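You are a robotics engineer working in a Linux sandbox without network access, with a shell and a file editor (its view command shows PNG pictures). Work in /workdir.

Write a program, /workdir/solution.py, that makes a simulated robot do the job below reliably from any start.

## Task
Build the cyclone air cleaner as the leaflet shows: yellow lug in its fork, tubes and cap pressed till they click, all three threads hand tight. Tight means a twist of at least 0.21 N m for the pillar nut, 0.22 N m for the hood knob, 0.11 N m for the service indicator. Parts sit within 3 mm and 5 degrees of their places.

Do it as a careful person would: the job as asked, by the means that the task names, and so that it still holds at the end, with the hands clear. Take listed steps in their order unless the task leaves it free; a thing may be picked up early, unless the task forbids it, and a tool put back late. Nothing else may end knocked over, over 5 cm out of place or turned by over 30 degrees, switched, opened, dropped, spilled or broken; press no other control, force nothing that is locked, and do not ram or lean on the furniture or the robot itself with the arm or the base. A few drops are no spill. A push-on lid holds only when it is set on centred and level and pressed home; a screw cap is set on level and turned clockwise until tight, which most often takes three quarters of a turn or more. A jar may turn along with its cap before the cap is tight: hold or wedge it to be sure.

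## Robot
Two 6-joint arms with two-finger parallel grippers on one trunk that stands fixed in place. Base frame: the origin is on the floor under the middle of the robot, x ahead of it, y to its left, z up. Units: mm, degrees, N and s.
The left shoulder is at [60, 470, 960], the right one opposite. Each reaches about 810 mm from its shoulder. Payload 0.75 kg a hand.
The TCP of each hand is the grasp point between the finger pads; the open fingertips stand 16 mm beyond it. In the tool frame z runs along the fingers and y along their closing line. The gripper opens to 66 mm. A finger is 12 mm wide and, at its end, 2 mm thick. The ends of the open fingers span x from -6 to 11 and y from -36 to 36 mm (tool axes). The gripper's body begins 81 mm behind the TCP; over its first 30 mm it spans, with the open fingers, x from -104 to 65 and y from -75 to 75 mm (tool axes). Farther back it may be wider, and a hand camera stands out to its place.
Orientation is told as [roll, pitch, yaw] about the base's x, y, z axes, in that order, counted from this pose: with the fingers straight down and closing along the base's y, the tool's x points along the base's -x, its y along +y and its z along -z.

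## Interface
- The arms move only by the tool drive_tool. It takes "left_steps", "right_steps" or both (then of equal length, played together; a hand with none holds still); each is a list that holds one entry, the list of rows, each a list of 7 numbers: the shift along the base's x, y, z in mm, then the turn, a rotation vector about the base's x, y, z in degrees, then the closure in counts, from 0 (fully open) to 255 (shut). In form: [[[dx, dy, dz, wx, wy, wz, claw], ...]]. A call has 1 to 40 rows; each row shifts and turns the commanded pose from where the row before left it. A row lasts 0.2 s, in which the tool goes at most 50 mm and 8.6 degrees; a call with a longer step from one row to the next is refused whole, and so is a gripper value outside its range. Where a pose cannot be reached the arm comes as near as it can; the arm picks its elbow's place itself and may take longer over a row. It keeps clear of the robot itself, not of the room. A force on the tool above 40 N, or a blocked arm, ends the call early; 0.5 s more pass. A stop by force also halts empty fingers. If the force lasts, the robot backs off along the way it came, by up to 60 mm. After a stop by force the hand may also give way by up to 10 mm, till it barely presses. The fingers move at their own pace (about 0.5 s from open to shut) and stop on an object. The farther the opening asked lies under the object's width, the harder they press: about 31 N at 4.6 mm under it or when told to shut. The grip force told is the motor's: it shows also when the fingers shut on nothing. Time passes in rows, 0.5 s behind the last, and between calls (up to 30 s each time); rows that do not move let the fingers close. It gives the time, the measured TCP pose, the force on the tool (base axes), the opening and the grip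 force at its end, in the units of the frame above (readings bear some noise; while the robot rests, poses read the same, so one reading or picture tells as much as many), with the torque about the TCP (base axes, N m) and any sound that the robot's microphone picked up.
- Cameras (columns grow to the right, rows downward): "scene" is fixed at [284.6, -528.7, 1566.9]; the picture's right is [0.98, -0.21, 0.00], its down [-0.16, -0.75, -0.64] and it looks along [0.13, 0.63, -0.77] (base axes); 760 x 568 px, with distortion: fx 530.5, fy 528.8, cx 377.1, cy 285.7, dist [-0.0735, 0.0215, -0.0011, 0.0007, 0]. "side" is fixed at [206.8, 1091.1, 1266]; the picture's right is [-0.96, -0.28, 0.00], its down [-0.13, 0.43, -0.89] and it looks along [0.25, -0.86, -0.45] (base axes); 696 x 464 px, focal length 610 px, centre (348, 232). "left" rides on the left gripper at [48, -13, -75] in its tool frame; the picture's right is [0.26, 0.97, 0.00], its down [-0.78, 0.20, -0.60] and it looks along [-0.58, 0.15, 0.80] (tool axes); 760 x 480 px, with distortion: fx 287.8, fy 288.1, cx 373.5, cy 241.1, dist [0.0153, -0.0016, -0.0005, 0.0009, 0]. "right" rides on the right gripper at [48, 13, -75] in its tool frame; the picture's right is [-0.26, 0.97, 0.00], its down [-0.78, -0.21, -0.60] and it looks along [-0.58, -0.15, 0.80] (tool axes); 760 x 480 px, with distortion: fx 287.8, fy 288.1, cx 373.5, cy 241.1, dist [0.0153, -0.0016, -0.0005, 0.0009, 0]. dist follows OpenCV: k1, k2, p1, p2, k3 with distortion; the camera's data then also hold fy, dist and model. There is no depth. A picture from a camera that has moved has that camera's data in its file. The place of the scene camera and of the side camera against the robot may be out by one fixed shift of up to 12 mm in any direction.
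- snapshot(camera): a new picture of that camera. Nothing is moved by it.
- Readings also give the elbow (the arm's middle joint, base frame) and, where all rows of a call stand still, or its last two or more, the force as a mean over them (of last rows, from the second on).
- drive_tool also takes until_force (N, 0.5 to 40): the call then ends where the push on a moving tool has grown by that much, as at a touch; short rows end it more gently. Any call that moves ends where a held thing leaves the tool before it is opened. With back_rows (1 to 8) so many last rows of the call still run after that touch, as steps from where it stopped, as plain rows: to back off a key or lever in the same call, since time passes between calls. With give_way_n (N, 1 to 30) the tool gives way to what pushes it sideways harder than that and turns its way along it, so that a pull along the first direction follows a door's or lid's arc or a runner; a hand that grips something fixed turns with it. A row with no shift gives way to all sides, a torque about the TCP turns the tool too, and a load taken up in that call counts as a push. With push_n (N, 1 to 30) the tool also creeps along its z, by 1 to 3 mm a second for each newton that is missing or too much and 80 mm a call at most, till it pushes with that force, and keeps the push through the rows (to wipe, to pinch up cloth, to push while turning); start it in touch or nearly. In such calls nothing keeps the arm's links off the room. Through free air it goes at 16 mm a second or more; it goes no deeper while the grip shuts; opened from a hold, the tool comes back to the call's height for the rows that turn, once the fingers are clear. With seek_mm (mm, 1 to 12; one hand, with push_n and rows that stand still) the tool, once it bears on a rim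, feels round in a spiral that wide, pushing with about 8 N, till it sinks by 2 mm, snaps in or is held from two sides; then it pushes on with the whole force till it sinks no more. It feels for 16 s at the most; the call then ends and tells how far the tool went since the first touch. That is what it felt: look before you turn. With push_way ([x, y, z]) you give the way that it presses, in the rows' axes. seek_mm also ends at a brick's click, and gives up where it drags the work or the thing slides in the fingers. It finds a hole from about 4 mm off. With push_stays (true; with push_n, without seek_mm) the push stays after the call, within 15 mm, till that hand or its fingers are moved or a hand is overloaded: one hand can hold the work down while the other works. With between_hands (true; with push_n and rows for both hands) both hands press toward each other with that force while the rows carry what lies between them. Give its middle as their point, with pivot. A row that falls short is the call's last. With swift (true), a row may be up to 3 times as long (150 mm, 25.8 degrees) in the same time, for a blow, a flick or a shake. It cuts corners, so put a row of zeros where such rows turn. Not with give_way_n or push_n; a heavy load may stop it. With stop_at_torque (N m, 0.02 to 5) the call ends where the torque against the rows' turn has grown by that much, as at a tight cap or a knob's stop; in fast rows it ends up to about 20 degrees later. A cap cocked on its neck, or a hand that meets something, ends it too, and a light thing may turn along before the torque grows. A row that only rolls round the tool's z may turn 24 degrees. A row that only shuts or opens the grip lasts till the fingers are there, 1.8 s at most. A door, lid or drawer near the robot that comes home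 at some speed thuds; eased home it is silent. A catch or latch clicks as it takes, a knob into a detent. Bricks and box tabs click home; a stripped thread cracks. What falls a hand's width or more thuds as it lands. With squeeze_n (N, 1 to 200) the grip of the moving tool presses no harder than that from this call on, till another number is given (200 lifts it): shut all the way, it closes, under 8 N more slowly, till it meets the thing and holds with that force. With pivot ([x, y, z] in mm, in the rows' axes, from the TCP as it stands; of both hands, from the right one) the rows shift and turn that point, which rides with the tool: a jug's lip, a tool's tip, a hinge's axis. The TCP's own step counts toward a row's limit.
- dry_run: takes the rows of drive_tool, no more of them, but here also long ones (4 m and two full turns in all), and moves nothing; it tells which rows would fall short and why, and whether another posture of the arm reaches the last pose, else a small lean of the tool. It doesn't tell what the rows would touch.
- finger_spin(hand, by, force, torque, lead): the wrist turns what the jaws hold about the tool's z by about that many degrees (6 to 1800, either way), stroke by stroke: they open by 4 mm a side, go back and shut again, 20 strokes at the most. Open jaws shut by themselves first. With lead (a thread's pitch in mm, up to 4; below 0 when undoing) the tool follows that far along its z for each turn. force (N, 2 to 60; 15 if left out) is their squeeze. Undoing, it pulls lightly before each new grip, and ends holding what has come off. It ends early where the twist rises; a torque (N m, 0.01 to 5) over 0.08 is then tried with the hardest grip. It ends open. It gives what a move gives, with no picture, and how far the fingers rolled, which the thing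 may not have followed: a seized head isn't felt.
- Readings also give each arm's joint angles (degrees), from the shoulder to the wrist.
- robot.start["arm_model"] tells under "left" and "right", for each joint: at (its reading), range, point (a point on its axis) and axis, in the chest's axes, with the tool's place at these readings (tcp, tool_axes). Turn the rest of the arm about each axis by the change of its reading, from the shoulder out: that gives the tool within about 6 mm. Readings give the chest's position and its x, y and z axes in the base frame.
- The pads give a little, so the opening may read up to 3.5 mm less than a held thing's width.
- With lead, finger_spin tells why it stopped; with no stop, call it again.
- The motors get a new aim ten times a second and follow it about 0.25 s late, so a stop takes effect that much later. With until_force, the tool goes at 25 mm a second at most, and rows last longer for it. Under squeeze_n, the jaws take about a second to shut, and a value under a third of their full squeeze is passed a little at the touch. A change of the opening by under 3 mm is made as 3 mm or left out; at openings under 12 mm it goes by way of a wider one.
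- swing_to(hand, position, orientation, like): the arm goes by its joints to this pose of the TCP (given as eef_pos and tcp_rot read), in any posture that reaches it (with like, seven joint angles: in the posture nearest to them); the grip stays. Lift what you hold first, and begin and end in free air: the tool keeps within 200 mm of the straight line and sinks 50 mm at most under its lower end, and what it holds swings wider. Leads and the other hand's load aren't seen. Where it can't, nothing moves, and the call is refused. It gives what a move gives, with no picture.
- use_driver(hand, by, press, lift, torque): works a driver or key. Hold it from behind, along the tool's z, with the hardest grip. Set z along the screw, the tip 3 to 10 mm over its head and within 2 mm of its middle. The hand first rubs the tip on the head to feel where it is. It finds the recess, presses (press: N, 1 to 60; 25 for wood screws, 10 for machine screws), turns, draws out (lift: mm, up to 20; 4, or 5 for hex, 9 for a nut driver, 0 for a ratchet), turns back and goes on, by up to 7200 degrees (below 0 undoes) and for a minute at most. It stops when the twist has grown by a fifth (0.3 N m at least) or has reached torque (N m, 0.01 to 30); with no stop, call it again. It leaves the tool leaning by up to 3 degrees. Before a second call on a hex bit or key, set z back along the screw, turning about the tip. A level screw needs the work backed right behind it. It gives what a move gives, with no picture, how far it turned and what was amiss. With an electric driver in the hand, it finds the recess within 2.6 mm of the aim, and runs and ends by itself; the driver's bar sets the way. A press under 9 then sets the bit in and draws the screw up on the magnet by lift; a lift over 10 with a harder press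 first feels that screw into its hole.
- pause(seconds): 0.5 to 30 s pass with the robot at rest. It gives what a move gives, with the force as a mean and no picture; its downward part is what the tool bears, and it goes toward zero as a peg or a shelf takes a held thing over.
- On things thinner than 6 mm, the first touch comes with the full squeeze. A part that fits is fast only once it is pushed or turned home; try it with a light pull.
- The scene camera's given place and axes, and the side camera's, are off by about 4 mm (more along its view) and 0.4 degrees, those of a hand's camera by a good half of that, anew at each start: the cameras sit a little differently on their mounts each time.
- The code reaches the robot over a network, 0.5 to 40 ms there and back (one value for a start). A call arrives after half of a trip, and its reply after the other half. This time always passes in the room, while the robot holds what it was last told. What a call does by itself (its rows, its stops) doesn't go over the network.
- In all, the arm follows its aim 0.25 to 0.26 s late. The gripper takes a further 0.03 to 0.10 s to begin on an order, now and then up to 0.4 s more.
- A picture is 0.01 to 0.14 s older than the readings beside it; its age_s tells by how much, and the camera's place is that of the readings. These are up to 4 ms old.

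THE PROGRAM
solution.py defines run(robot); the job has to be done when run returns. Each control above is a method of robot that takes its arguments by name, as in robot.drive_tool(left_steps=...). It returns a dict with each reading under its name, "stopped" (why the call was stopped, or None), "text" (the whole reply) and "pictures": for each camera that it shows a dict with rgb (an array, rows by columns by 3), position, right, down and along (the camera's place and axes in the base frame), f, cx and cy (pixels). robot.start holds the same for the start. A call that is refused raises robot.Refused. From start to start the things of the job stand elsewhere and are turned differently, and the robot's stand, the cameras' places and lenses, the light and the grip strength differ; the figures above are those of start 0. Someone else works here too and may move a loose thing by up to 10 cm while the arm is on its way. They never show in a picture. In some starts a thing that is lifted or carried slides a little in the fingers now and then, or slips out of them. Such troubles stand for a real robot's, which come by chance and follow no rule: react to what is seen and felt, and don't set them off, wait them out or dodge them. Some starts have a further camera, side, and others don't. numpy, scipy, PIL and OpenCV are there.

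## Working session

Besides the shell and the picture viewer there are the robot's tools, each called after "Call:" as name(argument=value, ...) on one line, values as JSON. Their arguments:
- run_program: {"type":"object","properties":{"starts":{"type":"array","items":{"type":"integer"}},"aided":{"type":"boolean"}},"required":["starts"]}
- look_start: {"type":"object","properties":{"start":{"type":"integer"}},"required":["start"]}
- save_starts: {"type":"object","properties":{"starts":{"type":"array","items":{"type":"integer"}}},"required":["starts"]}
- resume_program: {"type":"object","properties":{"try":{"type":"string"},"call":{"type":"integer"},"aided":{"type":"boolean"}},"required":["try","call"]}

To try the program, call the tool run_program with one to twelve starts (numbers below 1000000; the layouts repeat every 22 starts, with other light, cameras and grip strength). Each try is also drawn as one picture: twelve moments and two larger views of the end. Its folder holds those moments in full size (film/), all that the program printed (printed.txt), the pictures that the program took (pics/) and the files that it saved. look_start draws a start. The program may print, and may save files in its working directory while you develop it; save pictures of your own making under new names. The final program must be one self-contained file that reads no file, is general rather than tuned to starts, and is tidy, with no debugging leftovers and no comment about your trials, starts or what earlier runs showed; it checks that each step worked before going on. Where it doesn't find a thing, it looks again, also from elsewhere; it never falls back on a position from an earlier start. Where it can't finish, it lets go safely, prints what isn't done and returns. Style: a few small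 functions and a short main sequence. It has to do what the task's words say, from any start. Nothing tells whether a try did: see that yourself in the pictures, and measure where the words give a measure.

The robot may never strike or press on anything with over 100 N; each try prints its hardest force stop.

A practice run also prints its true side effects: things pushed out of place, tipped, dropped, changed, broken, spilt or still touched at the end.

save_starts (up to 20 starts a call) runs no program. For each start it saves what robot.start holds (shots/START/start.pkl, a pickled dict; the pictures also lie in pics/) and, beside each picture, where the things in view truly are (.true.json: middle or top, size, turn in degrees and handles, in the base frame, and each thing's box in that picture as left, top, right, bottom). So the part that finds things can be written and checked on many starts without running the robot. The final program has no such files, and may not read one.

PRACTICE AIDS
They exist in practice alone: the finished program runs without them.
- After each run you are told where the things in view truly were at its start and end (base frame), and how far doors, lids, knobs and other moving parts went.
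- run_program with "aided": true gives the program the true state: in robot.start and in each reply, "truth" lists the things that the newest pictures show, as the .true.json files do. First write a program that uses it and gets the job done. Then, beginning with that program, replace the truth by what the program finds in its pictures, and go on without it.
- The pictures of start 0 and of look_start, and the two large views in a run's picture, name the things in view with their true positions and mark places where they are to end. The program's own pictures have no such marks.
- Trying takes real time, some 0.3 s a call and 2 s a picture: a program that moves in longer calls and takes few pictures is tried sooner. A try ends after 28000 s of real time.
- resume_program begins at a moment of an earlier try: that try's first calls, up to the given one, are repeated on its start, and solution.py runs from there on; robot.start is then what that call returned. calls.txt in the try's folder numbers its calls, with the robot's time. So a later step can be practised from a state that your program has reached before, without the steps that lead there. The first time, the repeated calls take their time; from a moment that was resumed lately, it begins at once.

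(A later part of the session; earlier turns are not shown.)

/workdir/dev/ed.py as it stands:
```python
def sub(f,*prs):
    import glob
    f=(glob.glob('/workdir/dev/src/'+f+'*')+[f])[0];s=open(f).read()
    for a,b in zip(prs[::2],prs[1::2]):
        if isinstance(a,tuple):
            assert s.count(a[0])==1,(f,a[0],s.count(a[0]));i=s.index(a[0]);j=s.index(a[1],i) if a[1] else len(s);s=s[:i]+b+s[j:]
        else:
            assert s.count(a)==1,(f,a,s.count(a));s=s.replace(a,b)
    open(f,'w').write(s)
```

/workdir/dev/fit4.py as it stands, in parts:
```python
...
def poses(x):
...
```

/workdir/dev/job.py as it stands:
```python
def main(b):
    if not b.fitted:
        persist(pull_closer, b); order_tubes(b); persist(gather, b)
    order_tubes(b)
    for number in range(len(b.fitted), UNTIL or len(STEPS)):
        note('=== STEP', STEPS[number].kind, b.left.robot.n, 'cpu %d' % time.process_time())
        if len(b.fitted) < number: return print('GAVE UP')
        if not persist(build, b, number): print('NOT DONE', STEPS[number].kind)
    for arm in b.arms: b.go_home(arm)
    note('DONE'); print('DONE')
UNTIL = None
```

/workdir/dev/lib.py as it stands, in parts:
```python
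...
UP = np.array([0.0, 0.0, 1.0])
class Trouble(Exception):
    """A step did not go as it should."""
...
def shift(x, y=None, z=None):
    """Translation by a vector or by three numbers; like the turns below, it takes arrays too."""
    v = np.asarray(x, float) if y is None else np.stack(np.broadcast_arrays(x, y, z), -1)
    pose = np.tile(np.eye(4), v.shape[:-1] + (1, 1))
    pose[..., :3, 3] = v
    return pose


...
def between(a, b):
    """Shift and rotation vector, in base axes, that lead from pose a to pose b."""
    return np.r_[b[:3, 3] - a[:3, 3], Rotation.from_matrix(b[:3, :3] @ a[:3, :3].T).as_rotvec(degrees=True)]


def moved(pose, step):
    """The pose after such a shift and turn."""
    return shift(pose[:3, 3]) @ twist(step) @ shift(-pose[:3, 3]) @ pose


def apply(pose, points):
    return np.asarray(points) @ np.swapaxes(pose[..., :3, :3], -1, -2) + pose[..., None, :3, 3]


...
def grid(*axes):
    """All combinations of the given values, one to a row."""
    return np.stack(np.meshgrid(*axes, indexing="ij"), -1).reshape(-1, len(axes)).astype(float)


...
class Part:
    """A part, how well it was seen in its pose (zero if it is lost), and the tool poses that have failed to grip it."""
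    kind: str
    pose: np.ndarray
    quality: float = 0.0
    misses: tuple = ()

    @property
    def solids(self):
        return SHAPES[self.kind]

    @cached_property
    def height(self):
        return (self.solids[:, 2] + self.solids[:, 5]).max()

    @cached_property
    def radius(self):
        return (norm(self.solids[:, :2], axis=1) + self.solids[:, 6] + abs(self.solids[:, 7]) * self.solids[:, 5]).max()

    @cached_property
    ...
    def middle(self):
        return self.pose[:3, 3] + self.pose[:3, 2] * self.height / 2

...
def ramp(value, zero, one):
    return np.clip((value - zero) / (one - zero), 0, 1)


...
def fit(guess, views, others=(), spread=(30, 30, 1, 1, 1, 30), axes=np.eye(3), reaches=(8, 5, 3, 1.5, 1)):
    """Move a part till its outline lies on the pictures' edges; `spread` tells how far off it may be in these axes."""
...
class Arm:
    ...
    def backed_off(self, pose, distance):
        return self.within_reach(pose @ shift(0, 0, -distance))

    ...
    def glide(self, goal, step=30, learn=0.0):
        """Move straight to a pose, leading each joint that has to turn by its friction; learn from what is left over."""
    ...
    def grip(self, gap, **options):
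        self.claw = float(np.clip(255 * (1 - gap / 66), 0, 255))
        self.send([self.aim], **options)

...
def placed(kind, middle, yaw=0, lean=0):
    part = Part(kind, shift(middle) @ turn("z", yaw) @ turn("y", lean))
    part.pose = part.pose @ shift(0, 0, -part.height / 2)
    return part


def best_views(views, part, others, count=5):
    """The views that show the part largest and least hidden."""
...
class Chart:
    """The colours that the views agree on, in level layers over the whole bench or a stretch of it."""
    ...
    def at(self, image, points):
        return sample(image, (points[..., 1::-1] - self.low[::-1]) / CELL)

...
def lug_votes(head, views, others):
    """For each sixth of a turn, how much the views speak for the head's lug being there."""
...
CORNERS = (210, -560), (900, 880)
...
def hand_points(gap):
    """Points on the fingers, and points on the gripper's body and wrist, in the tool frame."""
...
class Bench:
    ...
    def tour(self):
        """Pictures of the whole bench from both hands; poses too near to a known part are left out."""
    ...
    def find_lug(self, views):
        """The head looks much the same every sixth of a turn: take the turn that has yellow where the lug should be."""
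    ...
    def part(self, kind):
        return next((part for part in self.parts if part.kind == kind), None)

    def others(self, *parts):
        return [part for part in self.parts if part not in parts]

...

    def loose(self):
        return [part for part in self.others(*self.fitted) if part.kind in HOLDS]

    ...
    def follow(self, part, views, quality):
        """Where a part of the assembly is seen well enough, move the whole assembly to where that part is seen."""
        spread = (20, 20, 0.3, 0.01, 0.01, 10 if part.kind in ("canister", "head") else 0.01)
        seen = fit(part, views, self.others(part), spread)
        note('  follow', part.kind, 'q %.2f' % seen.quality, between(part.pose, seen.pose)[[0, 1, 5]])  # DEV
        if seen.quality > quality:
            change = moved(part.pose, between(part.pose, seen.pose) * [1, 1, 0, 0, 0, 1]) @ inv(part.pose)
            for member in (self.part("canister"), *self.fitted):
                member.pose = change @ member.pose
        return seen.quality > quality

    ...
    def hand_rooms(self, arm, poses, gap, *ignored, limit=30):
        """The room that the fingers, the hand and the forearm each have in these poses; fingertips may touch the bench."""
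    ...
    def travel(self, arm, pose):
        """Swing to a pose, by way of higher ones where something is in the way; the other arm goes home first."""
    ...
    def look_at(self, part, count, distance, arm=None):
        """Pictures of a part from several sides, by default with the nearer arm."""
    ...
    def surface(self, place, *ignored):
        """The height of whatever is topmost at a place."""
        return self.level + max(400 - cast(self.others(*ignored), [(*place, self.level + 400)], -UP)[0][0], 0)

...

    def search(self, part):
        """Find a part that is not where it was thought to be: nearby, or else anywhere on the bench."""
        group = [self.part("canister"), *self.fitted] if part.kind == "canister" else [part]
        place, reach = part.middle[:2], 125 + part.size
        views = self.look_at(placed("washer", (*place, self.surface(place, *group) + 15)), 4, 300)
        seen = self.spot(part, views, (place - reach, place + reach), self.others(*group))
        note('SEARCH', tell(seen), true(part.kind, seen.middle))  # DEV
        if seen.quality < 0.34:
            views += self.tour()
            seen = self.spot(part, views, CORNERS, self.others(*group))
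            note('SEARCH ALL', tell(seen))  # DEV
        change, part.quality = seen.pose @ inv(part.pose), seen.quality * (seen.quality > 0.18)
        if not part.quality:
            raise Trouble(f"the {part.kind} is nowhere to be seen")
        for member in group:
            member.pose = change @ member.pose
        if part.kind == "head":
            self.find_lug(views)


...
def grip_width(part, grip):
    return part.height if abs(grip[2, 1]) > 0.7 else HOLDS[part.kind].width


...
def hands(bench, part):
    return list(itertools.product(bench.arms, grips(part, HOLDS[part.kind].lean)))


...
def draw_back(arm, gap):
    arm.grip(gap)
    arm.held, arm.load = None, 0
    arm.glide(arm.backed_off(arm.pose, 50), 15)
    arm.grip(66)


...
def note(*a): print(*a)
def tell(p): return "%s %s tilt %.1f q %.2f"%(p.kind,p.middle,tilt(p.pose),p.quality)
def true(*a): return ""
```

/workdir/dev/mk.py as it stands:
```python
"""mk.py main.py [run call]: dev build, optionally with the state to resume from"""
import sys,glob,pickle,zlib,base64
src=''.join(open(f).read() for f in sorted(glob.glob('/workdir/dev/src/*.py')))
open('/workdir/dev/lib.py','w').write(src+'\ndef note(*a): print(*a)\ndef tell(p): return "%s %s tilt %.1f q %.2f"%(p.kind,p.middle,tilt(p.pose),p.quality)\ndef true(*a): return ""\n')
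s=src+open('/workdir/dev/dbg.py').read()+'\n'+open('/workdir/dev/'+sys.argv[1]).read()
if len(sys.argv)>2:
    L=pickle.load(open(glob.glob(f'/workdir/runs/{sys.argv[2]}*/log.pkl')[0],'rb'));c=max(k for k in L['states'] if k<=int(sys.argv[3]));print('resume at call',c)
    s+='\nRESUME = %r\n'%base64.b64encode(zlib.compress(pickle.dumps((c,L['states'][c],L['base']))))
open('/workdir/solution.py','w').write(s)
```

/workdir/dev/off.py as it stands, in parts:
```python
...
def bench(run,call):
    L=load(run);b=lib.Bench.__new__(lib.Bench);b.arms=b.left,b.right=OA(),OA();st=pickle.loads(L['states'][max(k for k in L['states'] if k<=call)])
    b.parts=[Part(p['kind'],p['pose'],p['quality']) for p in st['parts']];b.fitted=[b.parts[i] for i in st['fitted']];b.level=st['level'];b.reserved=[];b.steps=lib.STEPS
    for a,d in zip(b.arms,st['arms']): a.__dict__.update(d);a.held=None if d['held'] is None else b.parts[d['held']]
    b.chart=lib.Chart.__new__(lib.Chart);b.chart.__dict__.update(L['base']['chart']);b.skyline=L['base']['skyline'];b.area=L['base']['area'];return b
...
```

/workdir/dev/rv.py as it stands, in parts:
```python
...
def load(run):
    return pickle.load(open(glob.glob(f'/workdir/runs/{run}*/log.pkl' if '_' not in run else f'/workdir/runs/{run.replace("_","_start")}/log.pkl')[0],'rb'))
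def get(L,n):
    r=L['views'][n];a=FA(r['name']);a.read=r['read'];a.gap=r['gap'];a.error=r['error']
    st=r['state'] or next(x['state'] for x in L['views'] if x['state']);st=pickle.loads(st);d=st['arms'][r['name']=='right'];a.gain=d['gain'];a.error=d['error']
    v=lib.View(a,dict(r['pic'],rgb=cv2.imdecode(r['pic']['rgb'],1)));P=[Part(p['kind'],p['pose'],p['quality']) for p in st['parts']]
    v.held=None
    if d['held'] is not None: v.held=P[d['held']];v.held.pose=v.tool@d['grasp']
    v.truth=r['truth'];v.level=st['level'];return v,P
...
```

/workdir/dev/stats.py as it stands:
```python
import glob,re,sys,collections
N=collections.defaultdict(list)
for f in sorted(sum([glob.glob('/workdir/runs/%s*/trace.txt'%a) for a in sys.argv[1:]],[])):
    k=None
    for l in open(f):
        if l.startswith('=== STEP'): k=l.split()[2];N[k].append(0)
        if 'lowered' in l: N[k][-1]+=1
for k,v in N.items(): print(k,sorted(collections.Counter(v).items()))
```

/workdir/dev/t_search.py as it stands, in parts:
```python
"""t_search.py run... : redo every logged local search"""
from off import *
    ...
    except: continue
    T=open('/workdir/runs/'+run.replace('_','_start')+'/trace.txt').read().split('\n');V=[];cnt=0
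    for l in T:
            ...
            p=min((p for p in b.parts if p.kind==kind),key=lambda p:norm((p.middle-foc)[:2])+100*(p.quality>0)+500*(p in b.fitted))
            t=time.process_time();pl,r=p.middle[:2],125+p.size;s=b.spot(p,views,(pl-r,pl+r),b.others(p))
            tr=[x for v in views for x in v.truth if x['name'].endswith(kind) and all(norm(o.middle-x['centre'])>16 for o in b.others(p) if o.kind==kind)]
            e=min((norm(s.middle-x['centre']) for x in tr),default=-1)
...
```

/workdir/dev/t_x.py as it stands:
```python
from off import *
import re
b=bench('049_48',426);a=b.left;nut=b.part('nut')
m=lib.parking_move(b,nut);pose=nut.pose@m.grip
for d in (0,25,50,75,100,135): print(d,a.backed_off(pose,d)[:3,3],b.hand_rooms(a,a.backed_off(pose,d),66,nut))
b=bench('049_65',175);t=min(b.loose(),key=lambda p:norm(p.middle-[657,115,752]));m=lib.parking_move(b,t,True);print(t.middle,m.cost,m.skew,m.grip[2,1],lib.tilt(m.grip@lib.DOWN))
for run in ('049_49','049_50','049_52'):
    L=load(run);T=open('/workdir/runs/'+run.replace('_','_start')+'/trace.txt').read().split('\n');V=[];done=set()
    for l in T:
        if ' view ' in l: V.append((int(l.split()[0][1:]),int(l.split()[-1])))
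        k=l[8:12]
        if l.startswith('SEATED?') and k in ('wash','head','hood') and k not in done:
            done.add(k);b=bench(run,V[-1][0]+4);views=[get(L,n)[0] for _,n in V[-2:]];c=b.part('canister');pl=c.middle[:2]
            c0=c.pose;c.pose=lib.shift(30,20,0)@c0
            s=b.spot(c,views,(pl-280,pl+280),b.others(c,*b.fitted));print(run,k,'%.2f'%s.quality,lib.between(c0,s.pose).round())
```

```bash
cd /workdir/dev; export OMP_NUM_THREADS=1 OPENBLAS_NUM_THREADS=1; cat > e.py <<'E'
from ed import sub
sub('60','    def spot(self, part, views, corners, others):','''    def spot_assembly(self, views):
        """The best fit of the canister with the fitted parts on it, tried from places all around."""
        def seen(change):
            canister, *load = (Part(part.kind, change @ part.pose) for part in (self.part("canister"), *self.fitted))
            return fit(canister, views, load + self.loose(), (20, 20, 0.3, 0.01, 0.01, 10), reaches=(12, 8, 4, 2, 1))

        steps = range(-100, 101, 20)
        rough = max(map(seen, shift(grid(steps, steps, [0]))), key=lambda canister: canister.quality)
        return seen(rough.pose @ inv(self.part("canister").pose))

    def spot(self, part, views, corners, others):''',
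'''        chart = Chart(views, self.level, *corners, self.chart)
''','''        if part.kind == "canister" and self.fitted:
            return self.spot_assembly(best_views(views, part, others, 3))
        chart = Chart(views, self.level, *corners, self.chart)
''')
sub('70',('    if gap is not None and','def hands('),'''    if gap is not None and np.isfinite(cost).any():
        room = bench.hand_rooms(arm, poses[np.isfinite(cost)], gap, *ignored, limit=12).min(0) - margin
        cost[np.isfinite(cost)] += np.where(room > -3.5, 5 * np.exp(-room.clip(-4) / 3), np.inf)
    if gap is not None and np.isfinite(cost).any():
        approach = apply(poses[np.isfinite(cost)], hand_points(0)[1] - 50 * UP)
        cost[np.isfinite(cost)] += 12 * ramp(bench.room(approach, *ignored, limit=10).min(-1), 10, 0)
    return cost


''','"""How awkward tool poses are; with a gap given, also how cramped."""','"""How awkward tool poses are; with a gap given, also how cramped they and the way into them are."""')
sub('75','''    bench.travel(arm, arm.backed_off(pose, 135 if part.kind == "nut" else hover))
    if part.kind == "nut":
        arm.glide(arm.backed_off(pose, hover), 15)
''','''    corridor = np.array([arm.backed_off(pose, distance) for distance in np.linspace(hover, 135, 6)])
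    if part.kind == "nut" and bench.hand_rooms(arm, corridor, 66, part).min() > 8:
        bench.travel(arm, corridor[-1])
        arm.glide(corridor[0], 15)
    else:
        bench.travel(arm, corridor[0])
''','''    if not -6 < arm.gap - grip_width(part, grip) < 3:
''','''    if not (20 < arm.gap < 52 if move.skew else -6 < arm.gap - grip_width(part, grip) < 3):
''','''def draw_back(arm, gap):
    arm.grip(gap)
''','''def draw_back(arm, gap):
    arm.grip(max(gap, arm.gap + 8))
''')
sub('77','for part in 2 * [part','for part in 5 * [part')
sub('80','''    except Trouble as trouble:
        if arm.held or''','''    except Trouble as trouble:
        if arm.held:
            bench.part("canister").quality = 0
        if arm.held or''',
'''    """Fetch a part and set it in; one that slips on the way in may be in its place all the same."""''','''    """Fetch a part and set it in. If it won't go in, the canister may have moved; if it slips, it may be in all the same."""''')
E
python e.py; python mk.py job.py; python t_x.py
```

```text
0 [431.67  88.85 769.61] [ 30.    15.84  30.   106.81  24.93]
25 [434.98 108.06 785.27] [ 30.     2.28  30.   232.09  40.59]
50 [438.29 127.26 800.93] [ 30.     9.66  30.   357.36  56.25]
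75 [441.59 146.47 816.59] [ 30.     5.61  30.   482.63  71.91]
100 [444.9  165.67 832.25] [ 30.    -0.02  30.   607.91  87.57]
135 [449.54 192.56 854.17] [ 30.    18.87  30.   783.29 109.49]
[688.07 103.32 752.23] 34.296238529900805 -48 0.0 44.99999999999998
049_49 wash 0.34 [ 0.  0. -0. -0.  0.  0.]
049_49 head 0.19 [-0.  1. -0. -0.  0. -0.]
049_49 hood 0.05 [ 5. 43. -0.  0. -0.  1.]
049_50 wash 0.38 [-0. -0.  1. -0.  0. -0.]
049_50 head 0.21 [-0.  1.  0.  0. -0. -0.]
049_50 hood 0.35 [-13.  57.  -0.   0.  -0.  -1.]
049_52 wash 0.35 [-0. -0.  0. -0. -0.  0.]
049_52 head 0.16 [-0. -0.  0.  0.  0.  0.]
049_52 hood 0.18 [-0.  2. -0.  0. -0.  2.]
```

```bash
cd /workdir/dev; export OMP_NUM_THREADS=1 OPENBLAS_NUM_THREADS=1; cat > e.py <<'E'
from ed import sub
sub('60',('    def spot_assembly','    def spot(self'),'',
'''        if part.kind == "canister" and self.fitted:
            return self.spot_assembly(best_views(views, part, others, 3))
''','',
'            for member in (self.part("canister"), *self.fitted):\n','            for member in self.assembly:\n',
'    def loose(self):','''    @property
    def assembly(self):
        return [self.part("canister"), *self.fitted]

    def loose(self):''',
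('    def search(self, part):',None),'''    def search_assembly(self, part):
        """Find the assembly anew by one of its large parts, which is tried from places all around."""
        views, steps = self.look_at(part, 3, 290, self.left), range(-100, 101, 20)

        def seen(change):
            members = {member: Part(member.kind, change @ member.pose) for member in self.assembly}
            return fit(members.pop(part), views, [*members.values()], (20, 20, 0.3, 0.01, 0.01, 10), reaches=(12, 8, 4, 2, 1))

        best = max(map(seen, shift(grid(steps, steps, [0]))), key=lambda fitted: fitted.quality)
        if best.quality < 0.15:
            raise Trouble(f"the {part.kind} is nowhere to be seen")
        change, part.quality = shift((best.middle - part.middle) * [1, 1, 0]), best.quality
        for member in self.assembly:
            member.pose = change @ member.pose
        self.follow(part, views, 0.15)

    def search(self, part):
        """Find a part that is not where it was thought to be: nearby, or else anywhere on the bench."""
        if self.fitted and part in self.assembly:
            return self.search_assembly(part)
        place, reach = part.middle[:2], 125 + part.size
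        views = self.look_at(placed("washer", (*place, self.surface(place, part) + 15)), 4, 300)
        seen = self.spot(part, views, (place - reach, place + reach))
        note('SEARCH', tell(seen), true(part.kind, seen.middle))  # DEV
        if seen.quality < 0.34:
            views += self.tour()
            seen = self.spot(part, views, CORNERS)
            note('SEARCH ALL', tell(seen))  # DEV
        part.quality = 0
        if seen.quality < 0.18:
            raise Trouble(f"the {part.kind} is nowhere to be seen")
        part.pose, part.quality = seen.pose, seen.quality
        if part.kind == "head":
            self.find_lug(views)
''','def spot(self, part, views, corners, others):','def spot(self, part, views, corners):',
'        chart = Chart(views, self.level, *corners, self.chart)\n','        chart, others = Chart(views, self.level, *corners, self.chart), self.others(part)\n')
sub('80','''            bench.part("canister").quality = 0
''','''            bench.part(step.base).quality = 0
''','the canister may have moved','its seat may have moved')
sub('t_search.py',',b.others(p))\n',')\n')
E
python e.py; python mk.py job.py; cat > t_x.py <<'E'
from off import *
import time
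for run in ('049_49','049_50','049_52'):
    L=load(run);T=open('/workdir/runs/'+run.replace('_','_start')+'/trace.txt').read().split('\n');V=[];done=[]
    for l in T:
        if ' view ' in l: V.append((int(l.split()[0][1:]),int(l.split()[-1])))
        k=l[8:12]
        if l.startswith('SEATED?'): done.append(k)
        if l.startswith('SEATED?') and done.count(k)=={'wash':1,'tube':5,'hood':1}.get(k):
            b=bench(run,V[-1][0]+4);views=[get(L,n)[0] for _,n in V[-2:]];c=b.part({'wash':'canister','tube':'head'}.get(k,k));c0=c.pose
            for p in b.assembly: p.pose=lib.shift(30,-50,0)@p.pose
            b.look_at=lambda *a:views;t=time.time();b.search(c);print(run,k,'%.2f'%c.quality,lib.between(c0,c.pose).round(),int(time.time()-t))
E
python t_x.py; timeout 300 python t_plan.py 1 4 6 9 14 21 | cut -c1-220; python stats.py 049 | tail -14; grep -h 'passed its limit' ../runs/049_start51/trace.txt | cut -c1-110
```

```text
  follow canister q 0.38 [ 5.45 -4.17  0.03]
049_49 wash 0.16 [-0.  0.  0.  0.  0.  0.] 13
1 42s (nutL11_) PULL150/0 G | (capR5) (indL9_) (wasR10) (nutL7) (tubL9_) (tubL8_) (tubR17_ers12) (tubL13_e) (tubR8_r) (tubR9_r) (hooR6r) (knoR5)
4 32s PULL170/0 G | (capR5) (indR9_) (nutR13_) (nutL7) tub7 (tubL9_) (tubR10_r) (tubR9_) (hooR5r) (knoR9_r) (knoL5)
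6 39s (tubL11_e) (nutL35_) PULL50/0 G (tubL7_) | (capR5) (indR7_r) (nutL11r) tub7 (tubL7_) (tubL11_e) (tubR9) (hooR4r) (knoR4)
9 41s PULL60/0 G | (capR5) (indR8_r) (nutR22_r) (nutL8r) (tubL10_e) (tubL6_) (tubL11_e) (tubR10_r) (hooR4r) (knoR4)
14 51s G | (capR4) (indR10_r) (wasR9) (nutR24_) (nutL11_) (nutL7) (tubL8_) (tubL7_) (tubR9_)x2 (tubR15_er) (tubR10_) (hooR6r) (knoR3)
21 29s (safL4) (tubL7_) PULL70/0 G (tubL31s-48) | (capR7) (indR8_r) (wasR11) (nutR10r) (tubR8_r) (tubR10_r) (hooR13) (knoR6)
cap [(1, 10), (2, 2)]
indicator [(1, 10), (3, 1), (4, 1)]
safety [(1, 12)]
main [(1, 12)]
washer [(1, 10), (2, 1), (3, 1)]
nut [(1, 11), (7, 1)]
head [(0, 1), (1, 10), (3, 1)]
tube [(0, 3), (1, 48), (2, 9), (3, 3), (4, 1)]
hood [(1, 7), (2, 2)]
knob [(1, 9)]
   #414 498s drive l 1 [0. 0. 0.] p [479.4 241.4 831.6] F [-5.  2. 10.] Mz -0.05 gap 45.1  {'stopped': 'stoppe
   #492 589s drive l 3 [-0.4 -0.6 -0.3] p [347.4  12.7 772.1] F [-5.  9.  8.] Mz 0.13 gap 40.3  {'stopped': 's
   #526 628s drive l 3 [ -3.5   1.7 -12.8] p [476.5 245.3 877.3] F [0. 0. 3.] Mz -0.04 gap 28.8  {'stopped': 'Traceback (most recent call last):
  File "/workdir/dev/t_x.py", line 12, in <module>
    b.look_at=lambda *a:views;t=time.time();b.search(c);print(run,k,'%.2f'%c.quality,lib.between(c0,c.pose).round(),int(time.time()-t))
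                                            ~~~~~~~~^^^
  File "/workdir/dev/lib.py", line 1182, in search
    return self.search_assembly(part)
           ~~~~~~~~~~~~~~~~~~~~^^^^^^
  File "/workdir/dev/lib.py", line 1173, in search_assembly
    raise Trouble(f"the {part.kind} is nowhere to be seen")
lib.Trouble: the head is nowhere to be seen
```

```bash
cd /workdir/dev; export OMP_NUM_THREADS=1 OPENBLAS_NUM_THREADS=1; cat > e.py <<'E'
from ed import sub
sub('60',('        def seen(change):','    def search(self, part):'),'''        def seen(pose):
            members = {member: Part(member.kind, pose @ inv(part.pose) @ member.pose) for member in self.assembly}
            return fit(members.pop(part), views, [*members.values()], (20, 20, 0.3, 0.01, 0.01, 3), reaches=(12, 7, 3, 1))

        best = max((seen(seen(pose).pose) for pose in shift(grid(steps, steps, [0])) @ part.pose), key=lambda at: at.quality)
        if best.quality < 0.18:
            raise Trouble(f"the {part.kind} is nowhere to be seen")
        part.quality = best.quality
        self.move_assembly(part, best.pose)

''',('            change = moved(part.pose, between(part.pose, seen.pose) * [1, 1, 0, 0, 0, 1])','        return seen.quality > quality'),'''            self.move_assembly(part, seen.pose)
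''','    def follow(self','''    def move_assembly(self, part, pose):
        change = moved(part.pose, between(part.pose, pose) * [1, 1, 0, 0, 0, part.kind != "hood"]) @ inv(part.pose)
        for member in self.assembly:
            member.pose = change @ member.pose

    def follow(self''')
E
python e.py; python mk.py job.py; python t_x.py; for n in 414 492 526; do grep -B7 -A3 "#$n " ../runs/049_start51/trace.txt | sed 's/  */ /g' | cut -c1-175; echo; done
```

```text
049_49 wash 0.39 [ 0. -0.  0.  0.  0.  0.] 17
049_49 tube 0.44 [-0. -0.  0.  0.  0. -0.] 26
049_49 hood 0.59 [-0.  0.  0.  0.  0.  0.] 23
049_50 wash 0.45 [-0. -0.  0.  0.  0.  0.] 18
049_50 tube 0.42 [0. 0. 0. 0. 0. 0.] 19
049_50 hood 0.61 [ 0.  0.  0.  0.  0. -0.] 22
049_52 wash 0.43 [-0. -0.  0.  0.  0. -0.] 18
049_52 tube 0.40 [ 0. -0.  0.  0.  0. -2.] 22
049_52 hood 0.54 [-0.  0.  0.  0.  0. -0.] 23
 #408 491s drive l 3 [ 1.5 -0.7 3.4] p [479.2 239.6 852.8] F [ 1. -0. -1.] Mz 0.03 gap 31.0 
 #409 492s drive l 3 [ -1.4 0.8 -11.4] p [478.5 240.4 845.7] F [ 1. 0. -1.] Mz 0.0 gap 31.0 
 #410 493s drive l 3 [ 0. 0. -4.] p [478.3 240.5 841.7] F [-0. -1. -0.] Mz 0.04 gap 31.0 
 #411 494s drive l 3 [ 0. 0. -4.] p [478.1 240.9 837.4] F [1. 0. 0.] Mz -0.01 gap 31.0 
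 #412 496s drive l 3 [ 2.3 -1.1 -2. ] p [479.8 240.1 835.3] F [-2. 2. 4.] Mz 0.02 gap 31.0 
 #413 497s drive l 3 [-2.2 1.2 -6. ] p [480. 240.6 834.4] F [-5. 3. 11.] Mz -0.05 gap 31.0 
 lowered [ 1.6 -0.1 0.7 -0.2 -0.3 -0.1] wanted -4 [-5. 2.6 10.6] 31.0
 #414 498s drive l 1 [0. 0. 0.] p [479.4 241.4 831.6] F [-5. 2. 10.] Mz -0.05 gap 45.1 {'stopped': 'stopped in row 1 (left hand): the force on the tool passed its limit at 40 
 #415 498s swing l p [479. 241.6 831.9] F [-0. 0. -0.] Mz 0.03 gap 45.1 
 #416 500s drive l 4 [ 0.1 -1. 58. ] p [479.9 240.7 881. ] F [-0. -0. -2.] Mz 0.03 gap 45.1 
 #417 500s drive l 1 [0. 0. 0.] p [482.1 239.5 885.6] F [ 2. -1. -1.] Mz -0.02 gap 65.9 

 #485 580s drive l 3 [-0.2 -0.7 -0.3] p [347.8 12.5 772.4] F [-11. 22. 18.] Mz 0.19 gap 39.7 
 #486 581s drive l 3 [-0.3 -0.7 -0.3] p [347.9 12.5 772.4] F [-12. 25. 18.] Mz 0.09 gap 39.4 
 #487 582s drive l 3 [-0.4 -0.6 -0.3] p [348. 12.4 772.1] F [-12. 24. 18.] Mz 0.08 gap 39.4 
 #488 584s drive l 3 [-0.4 -0.6 -0.2] p [348. 12.3 772.2] F [-12. 25. 18.] Mz 0.06 gap 39.0 
 #489 585s drive l 3 [-0.4 -0.6 -0.3] p [348.4 12.1 772.1] F [-12. 28. 22.] Mz 0.03 gap 38.4 
 #490 586s drive l 3 [-0.4 -0.6 -0.3] p [348.2 12.2 772.1] F [-13. 28. 20.] Mz 0.08 gap 38.7 
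 #491 588s drive l 3 [-0.4 -0.6 -0.3] p [348.2 12.2 772.1] F [-12. 27. 21.] Mz 0.08 gap 38.7 
 #492 589s drive l 3 [-0.4 -0.6 -0.3] p [347.4 12.7 772.1] F [-5. 9. 8.] Mz 0.13 gap 40.3 {'stopped': 'stopped in row 3 (left hand): the force on the tool passed its limit at 
 #493 590s swing l p [347.8 12.9 772.2] F [ 0. -0. 0.] Mz 0.03 gap 37.4 
 #494 591s drive l 1 [0. 0. 0.] p [347.9 12.8 772.4] F [ 0. 0. -0.] Mz -0.05 gap 29.4 {'squeeze_n': 200} 
 gap 29.4 grasp off [-1.3 2.7 6.1 -0.5 0.3 -0.9]

in hand q 0.40 0.44 [-0.9 0.2 0.1 -0.2 -1.1 -0. ] [-0.9 0.2 -0.5 -0.4 -1.9 -0. ] nut [472.3 254.7 944.9] tilt 1.0 yaw -109.2 q 0.40 TRUE nut [474.0, 246.0, 943.0] yaw 68.0 til
 follow canister q 0.57 [-0.2 -0.1 0.1]
 #521 622s drive l 3 [ 0. -0.7 -35.9] p [477.5 243.6 891.1] F [ 0. -1. -1.] Mz -0.01 gap 28.8 
 #522 623s drive l 3 [-1.1 1.9 15.4] p [476.6 245.3 892.2] F [ 4. -3. -2.] Mz 0.0 gap 28.8 
 #523 625s drive l 3 [ 1.9 -1.6 -10.5] p [478.9 244.3 891.4] F [ 2. -0. -2.] Mz -0.02 gap 28.8 
 #524 626s drive l 3 [ -1. 0.6 -12.6] p [476.2 245.7 882.1] F [-0. 0. -0.] Mz 0.0 gap 28.8 
 #525 627s drive l 3 [ 1.2 -0.5 4.6] p [478. 244.8 880.6] F [ 2. -2. -0.] Mz 0.01 gap 28.8 
 #526 628s drive l 3 [ -3.5 1.7 -12.8] p [476.5 245.3 877.3] F [0. 0. 3.] Mz -0.04 gap 28.8 {'stopped': 'stopped in row 3 (left hand): the force on the tool passed its limit a
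 #527 629s swing l p [476.4 245.3 877.4] F [-2. 0. -3.] Mz 0.0 gap 28.8 
 lowered [-0. -0.8 1. 0.3 -0.2 -0.7] wanted 1 [-1.8 0.1 -3.4] 28.8
 #528 635s drive l 30 [-5. -3.7 0.2] p [472.5 243.1 876.7] F [ 1. -0. 4.] Mz 0.06 gap 28.8 
```

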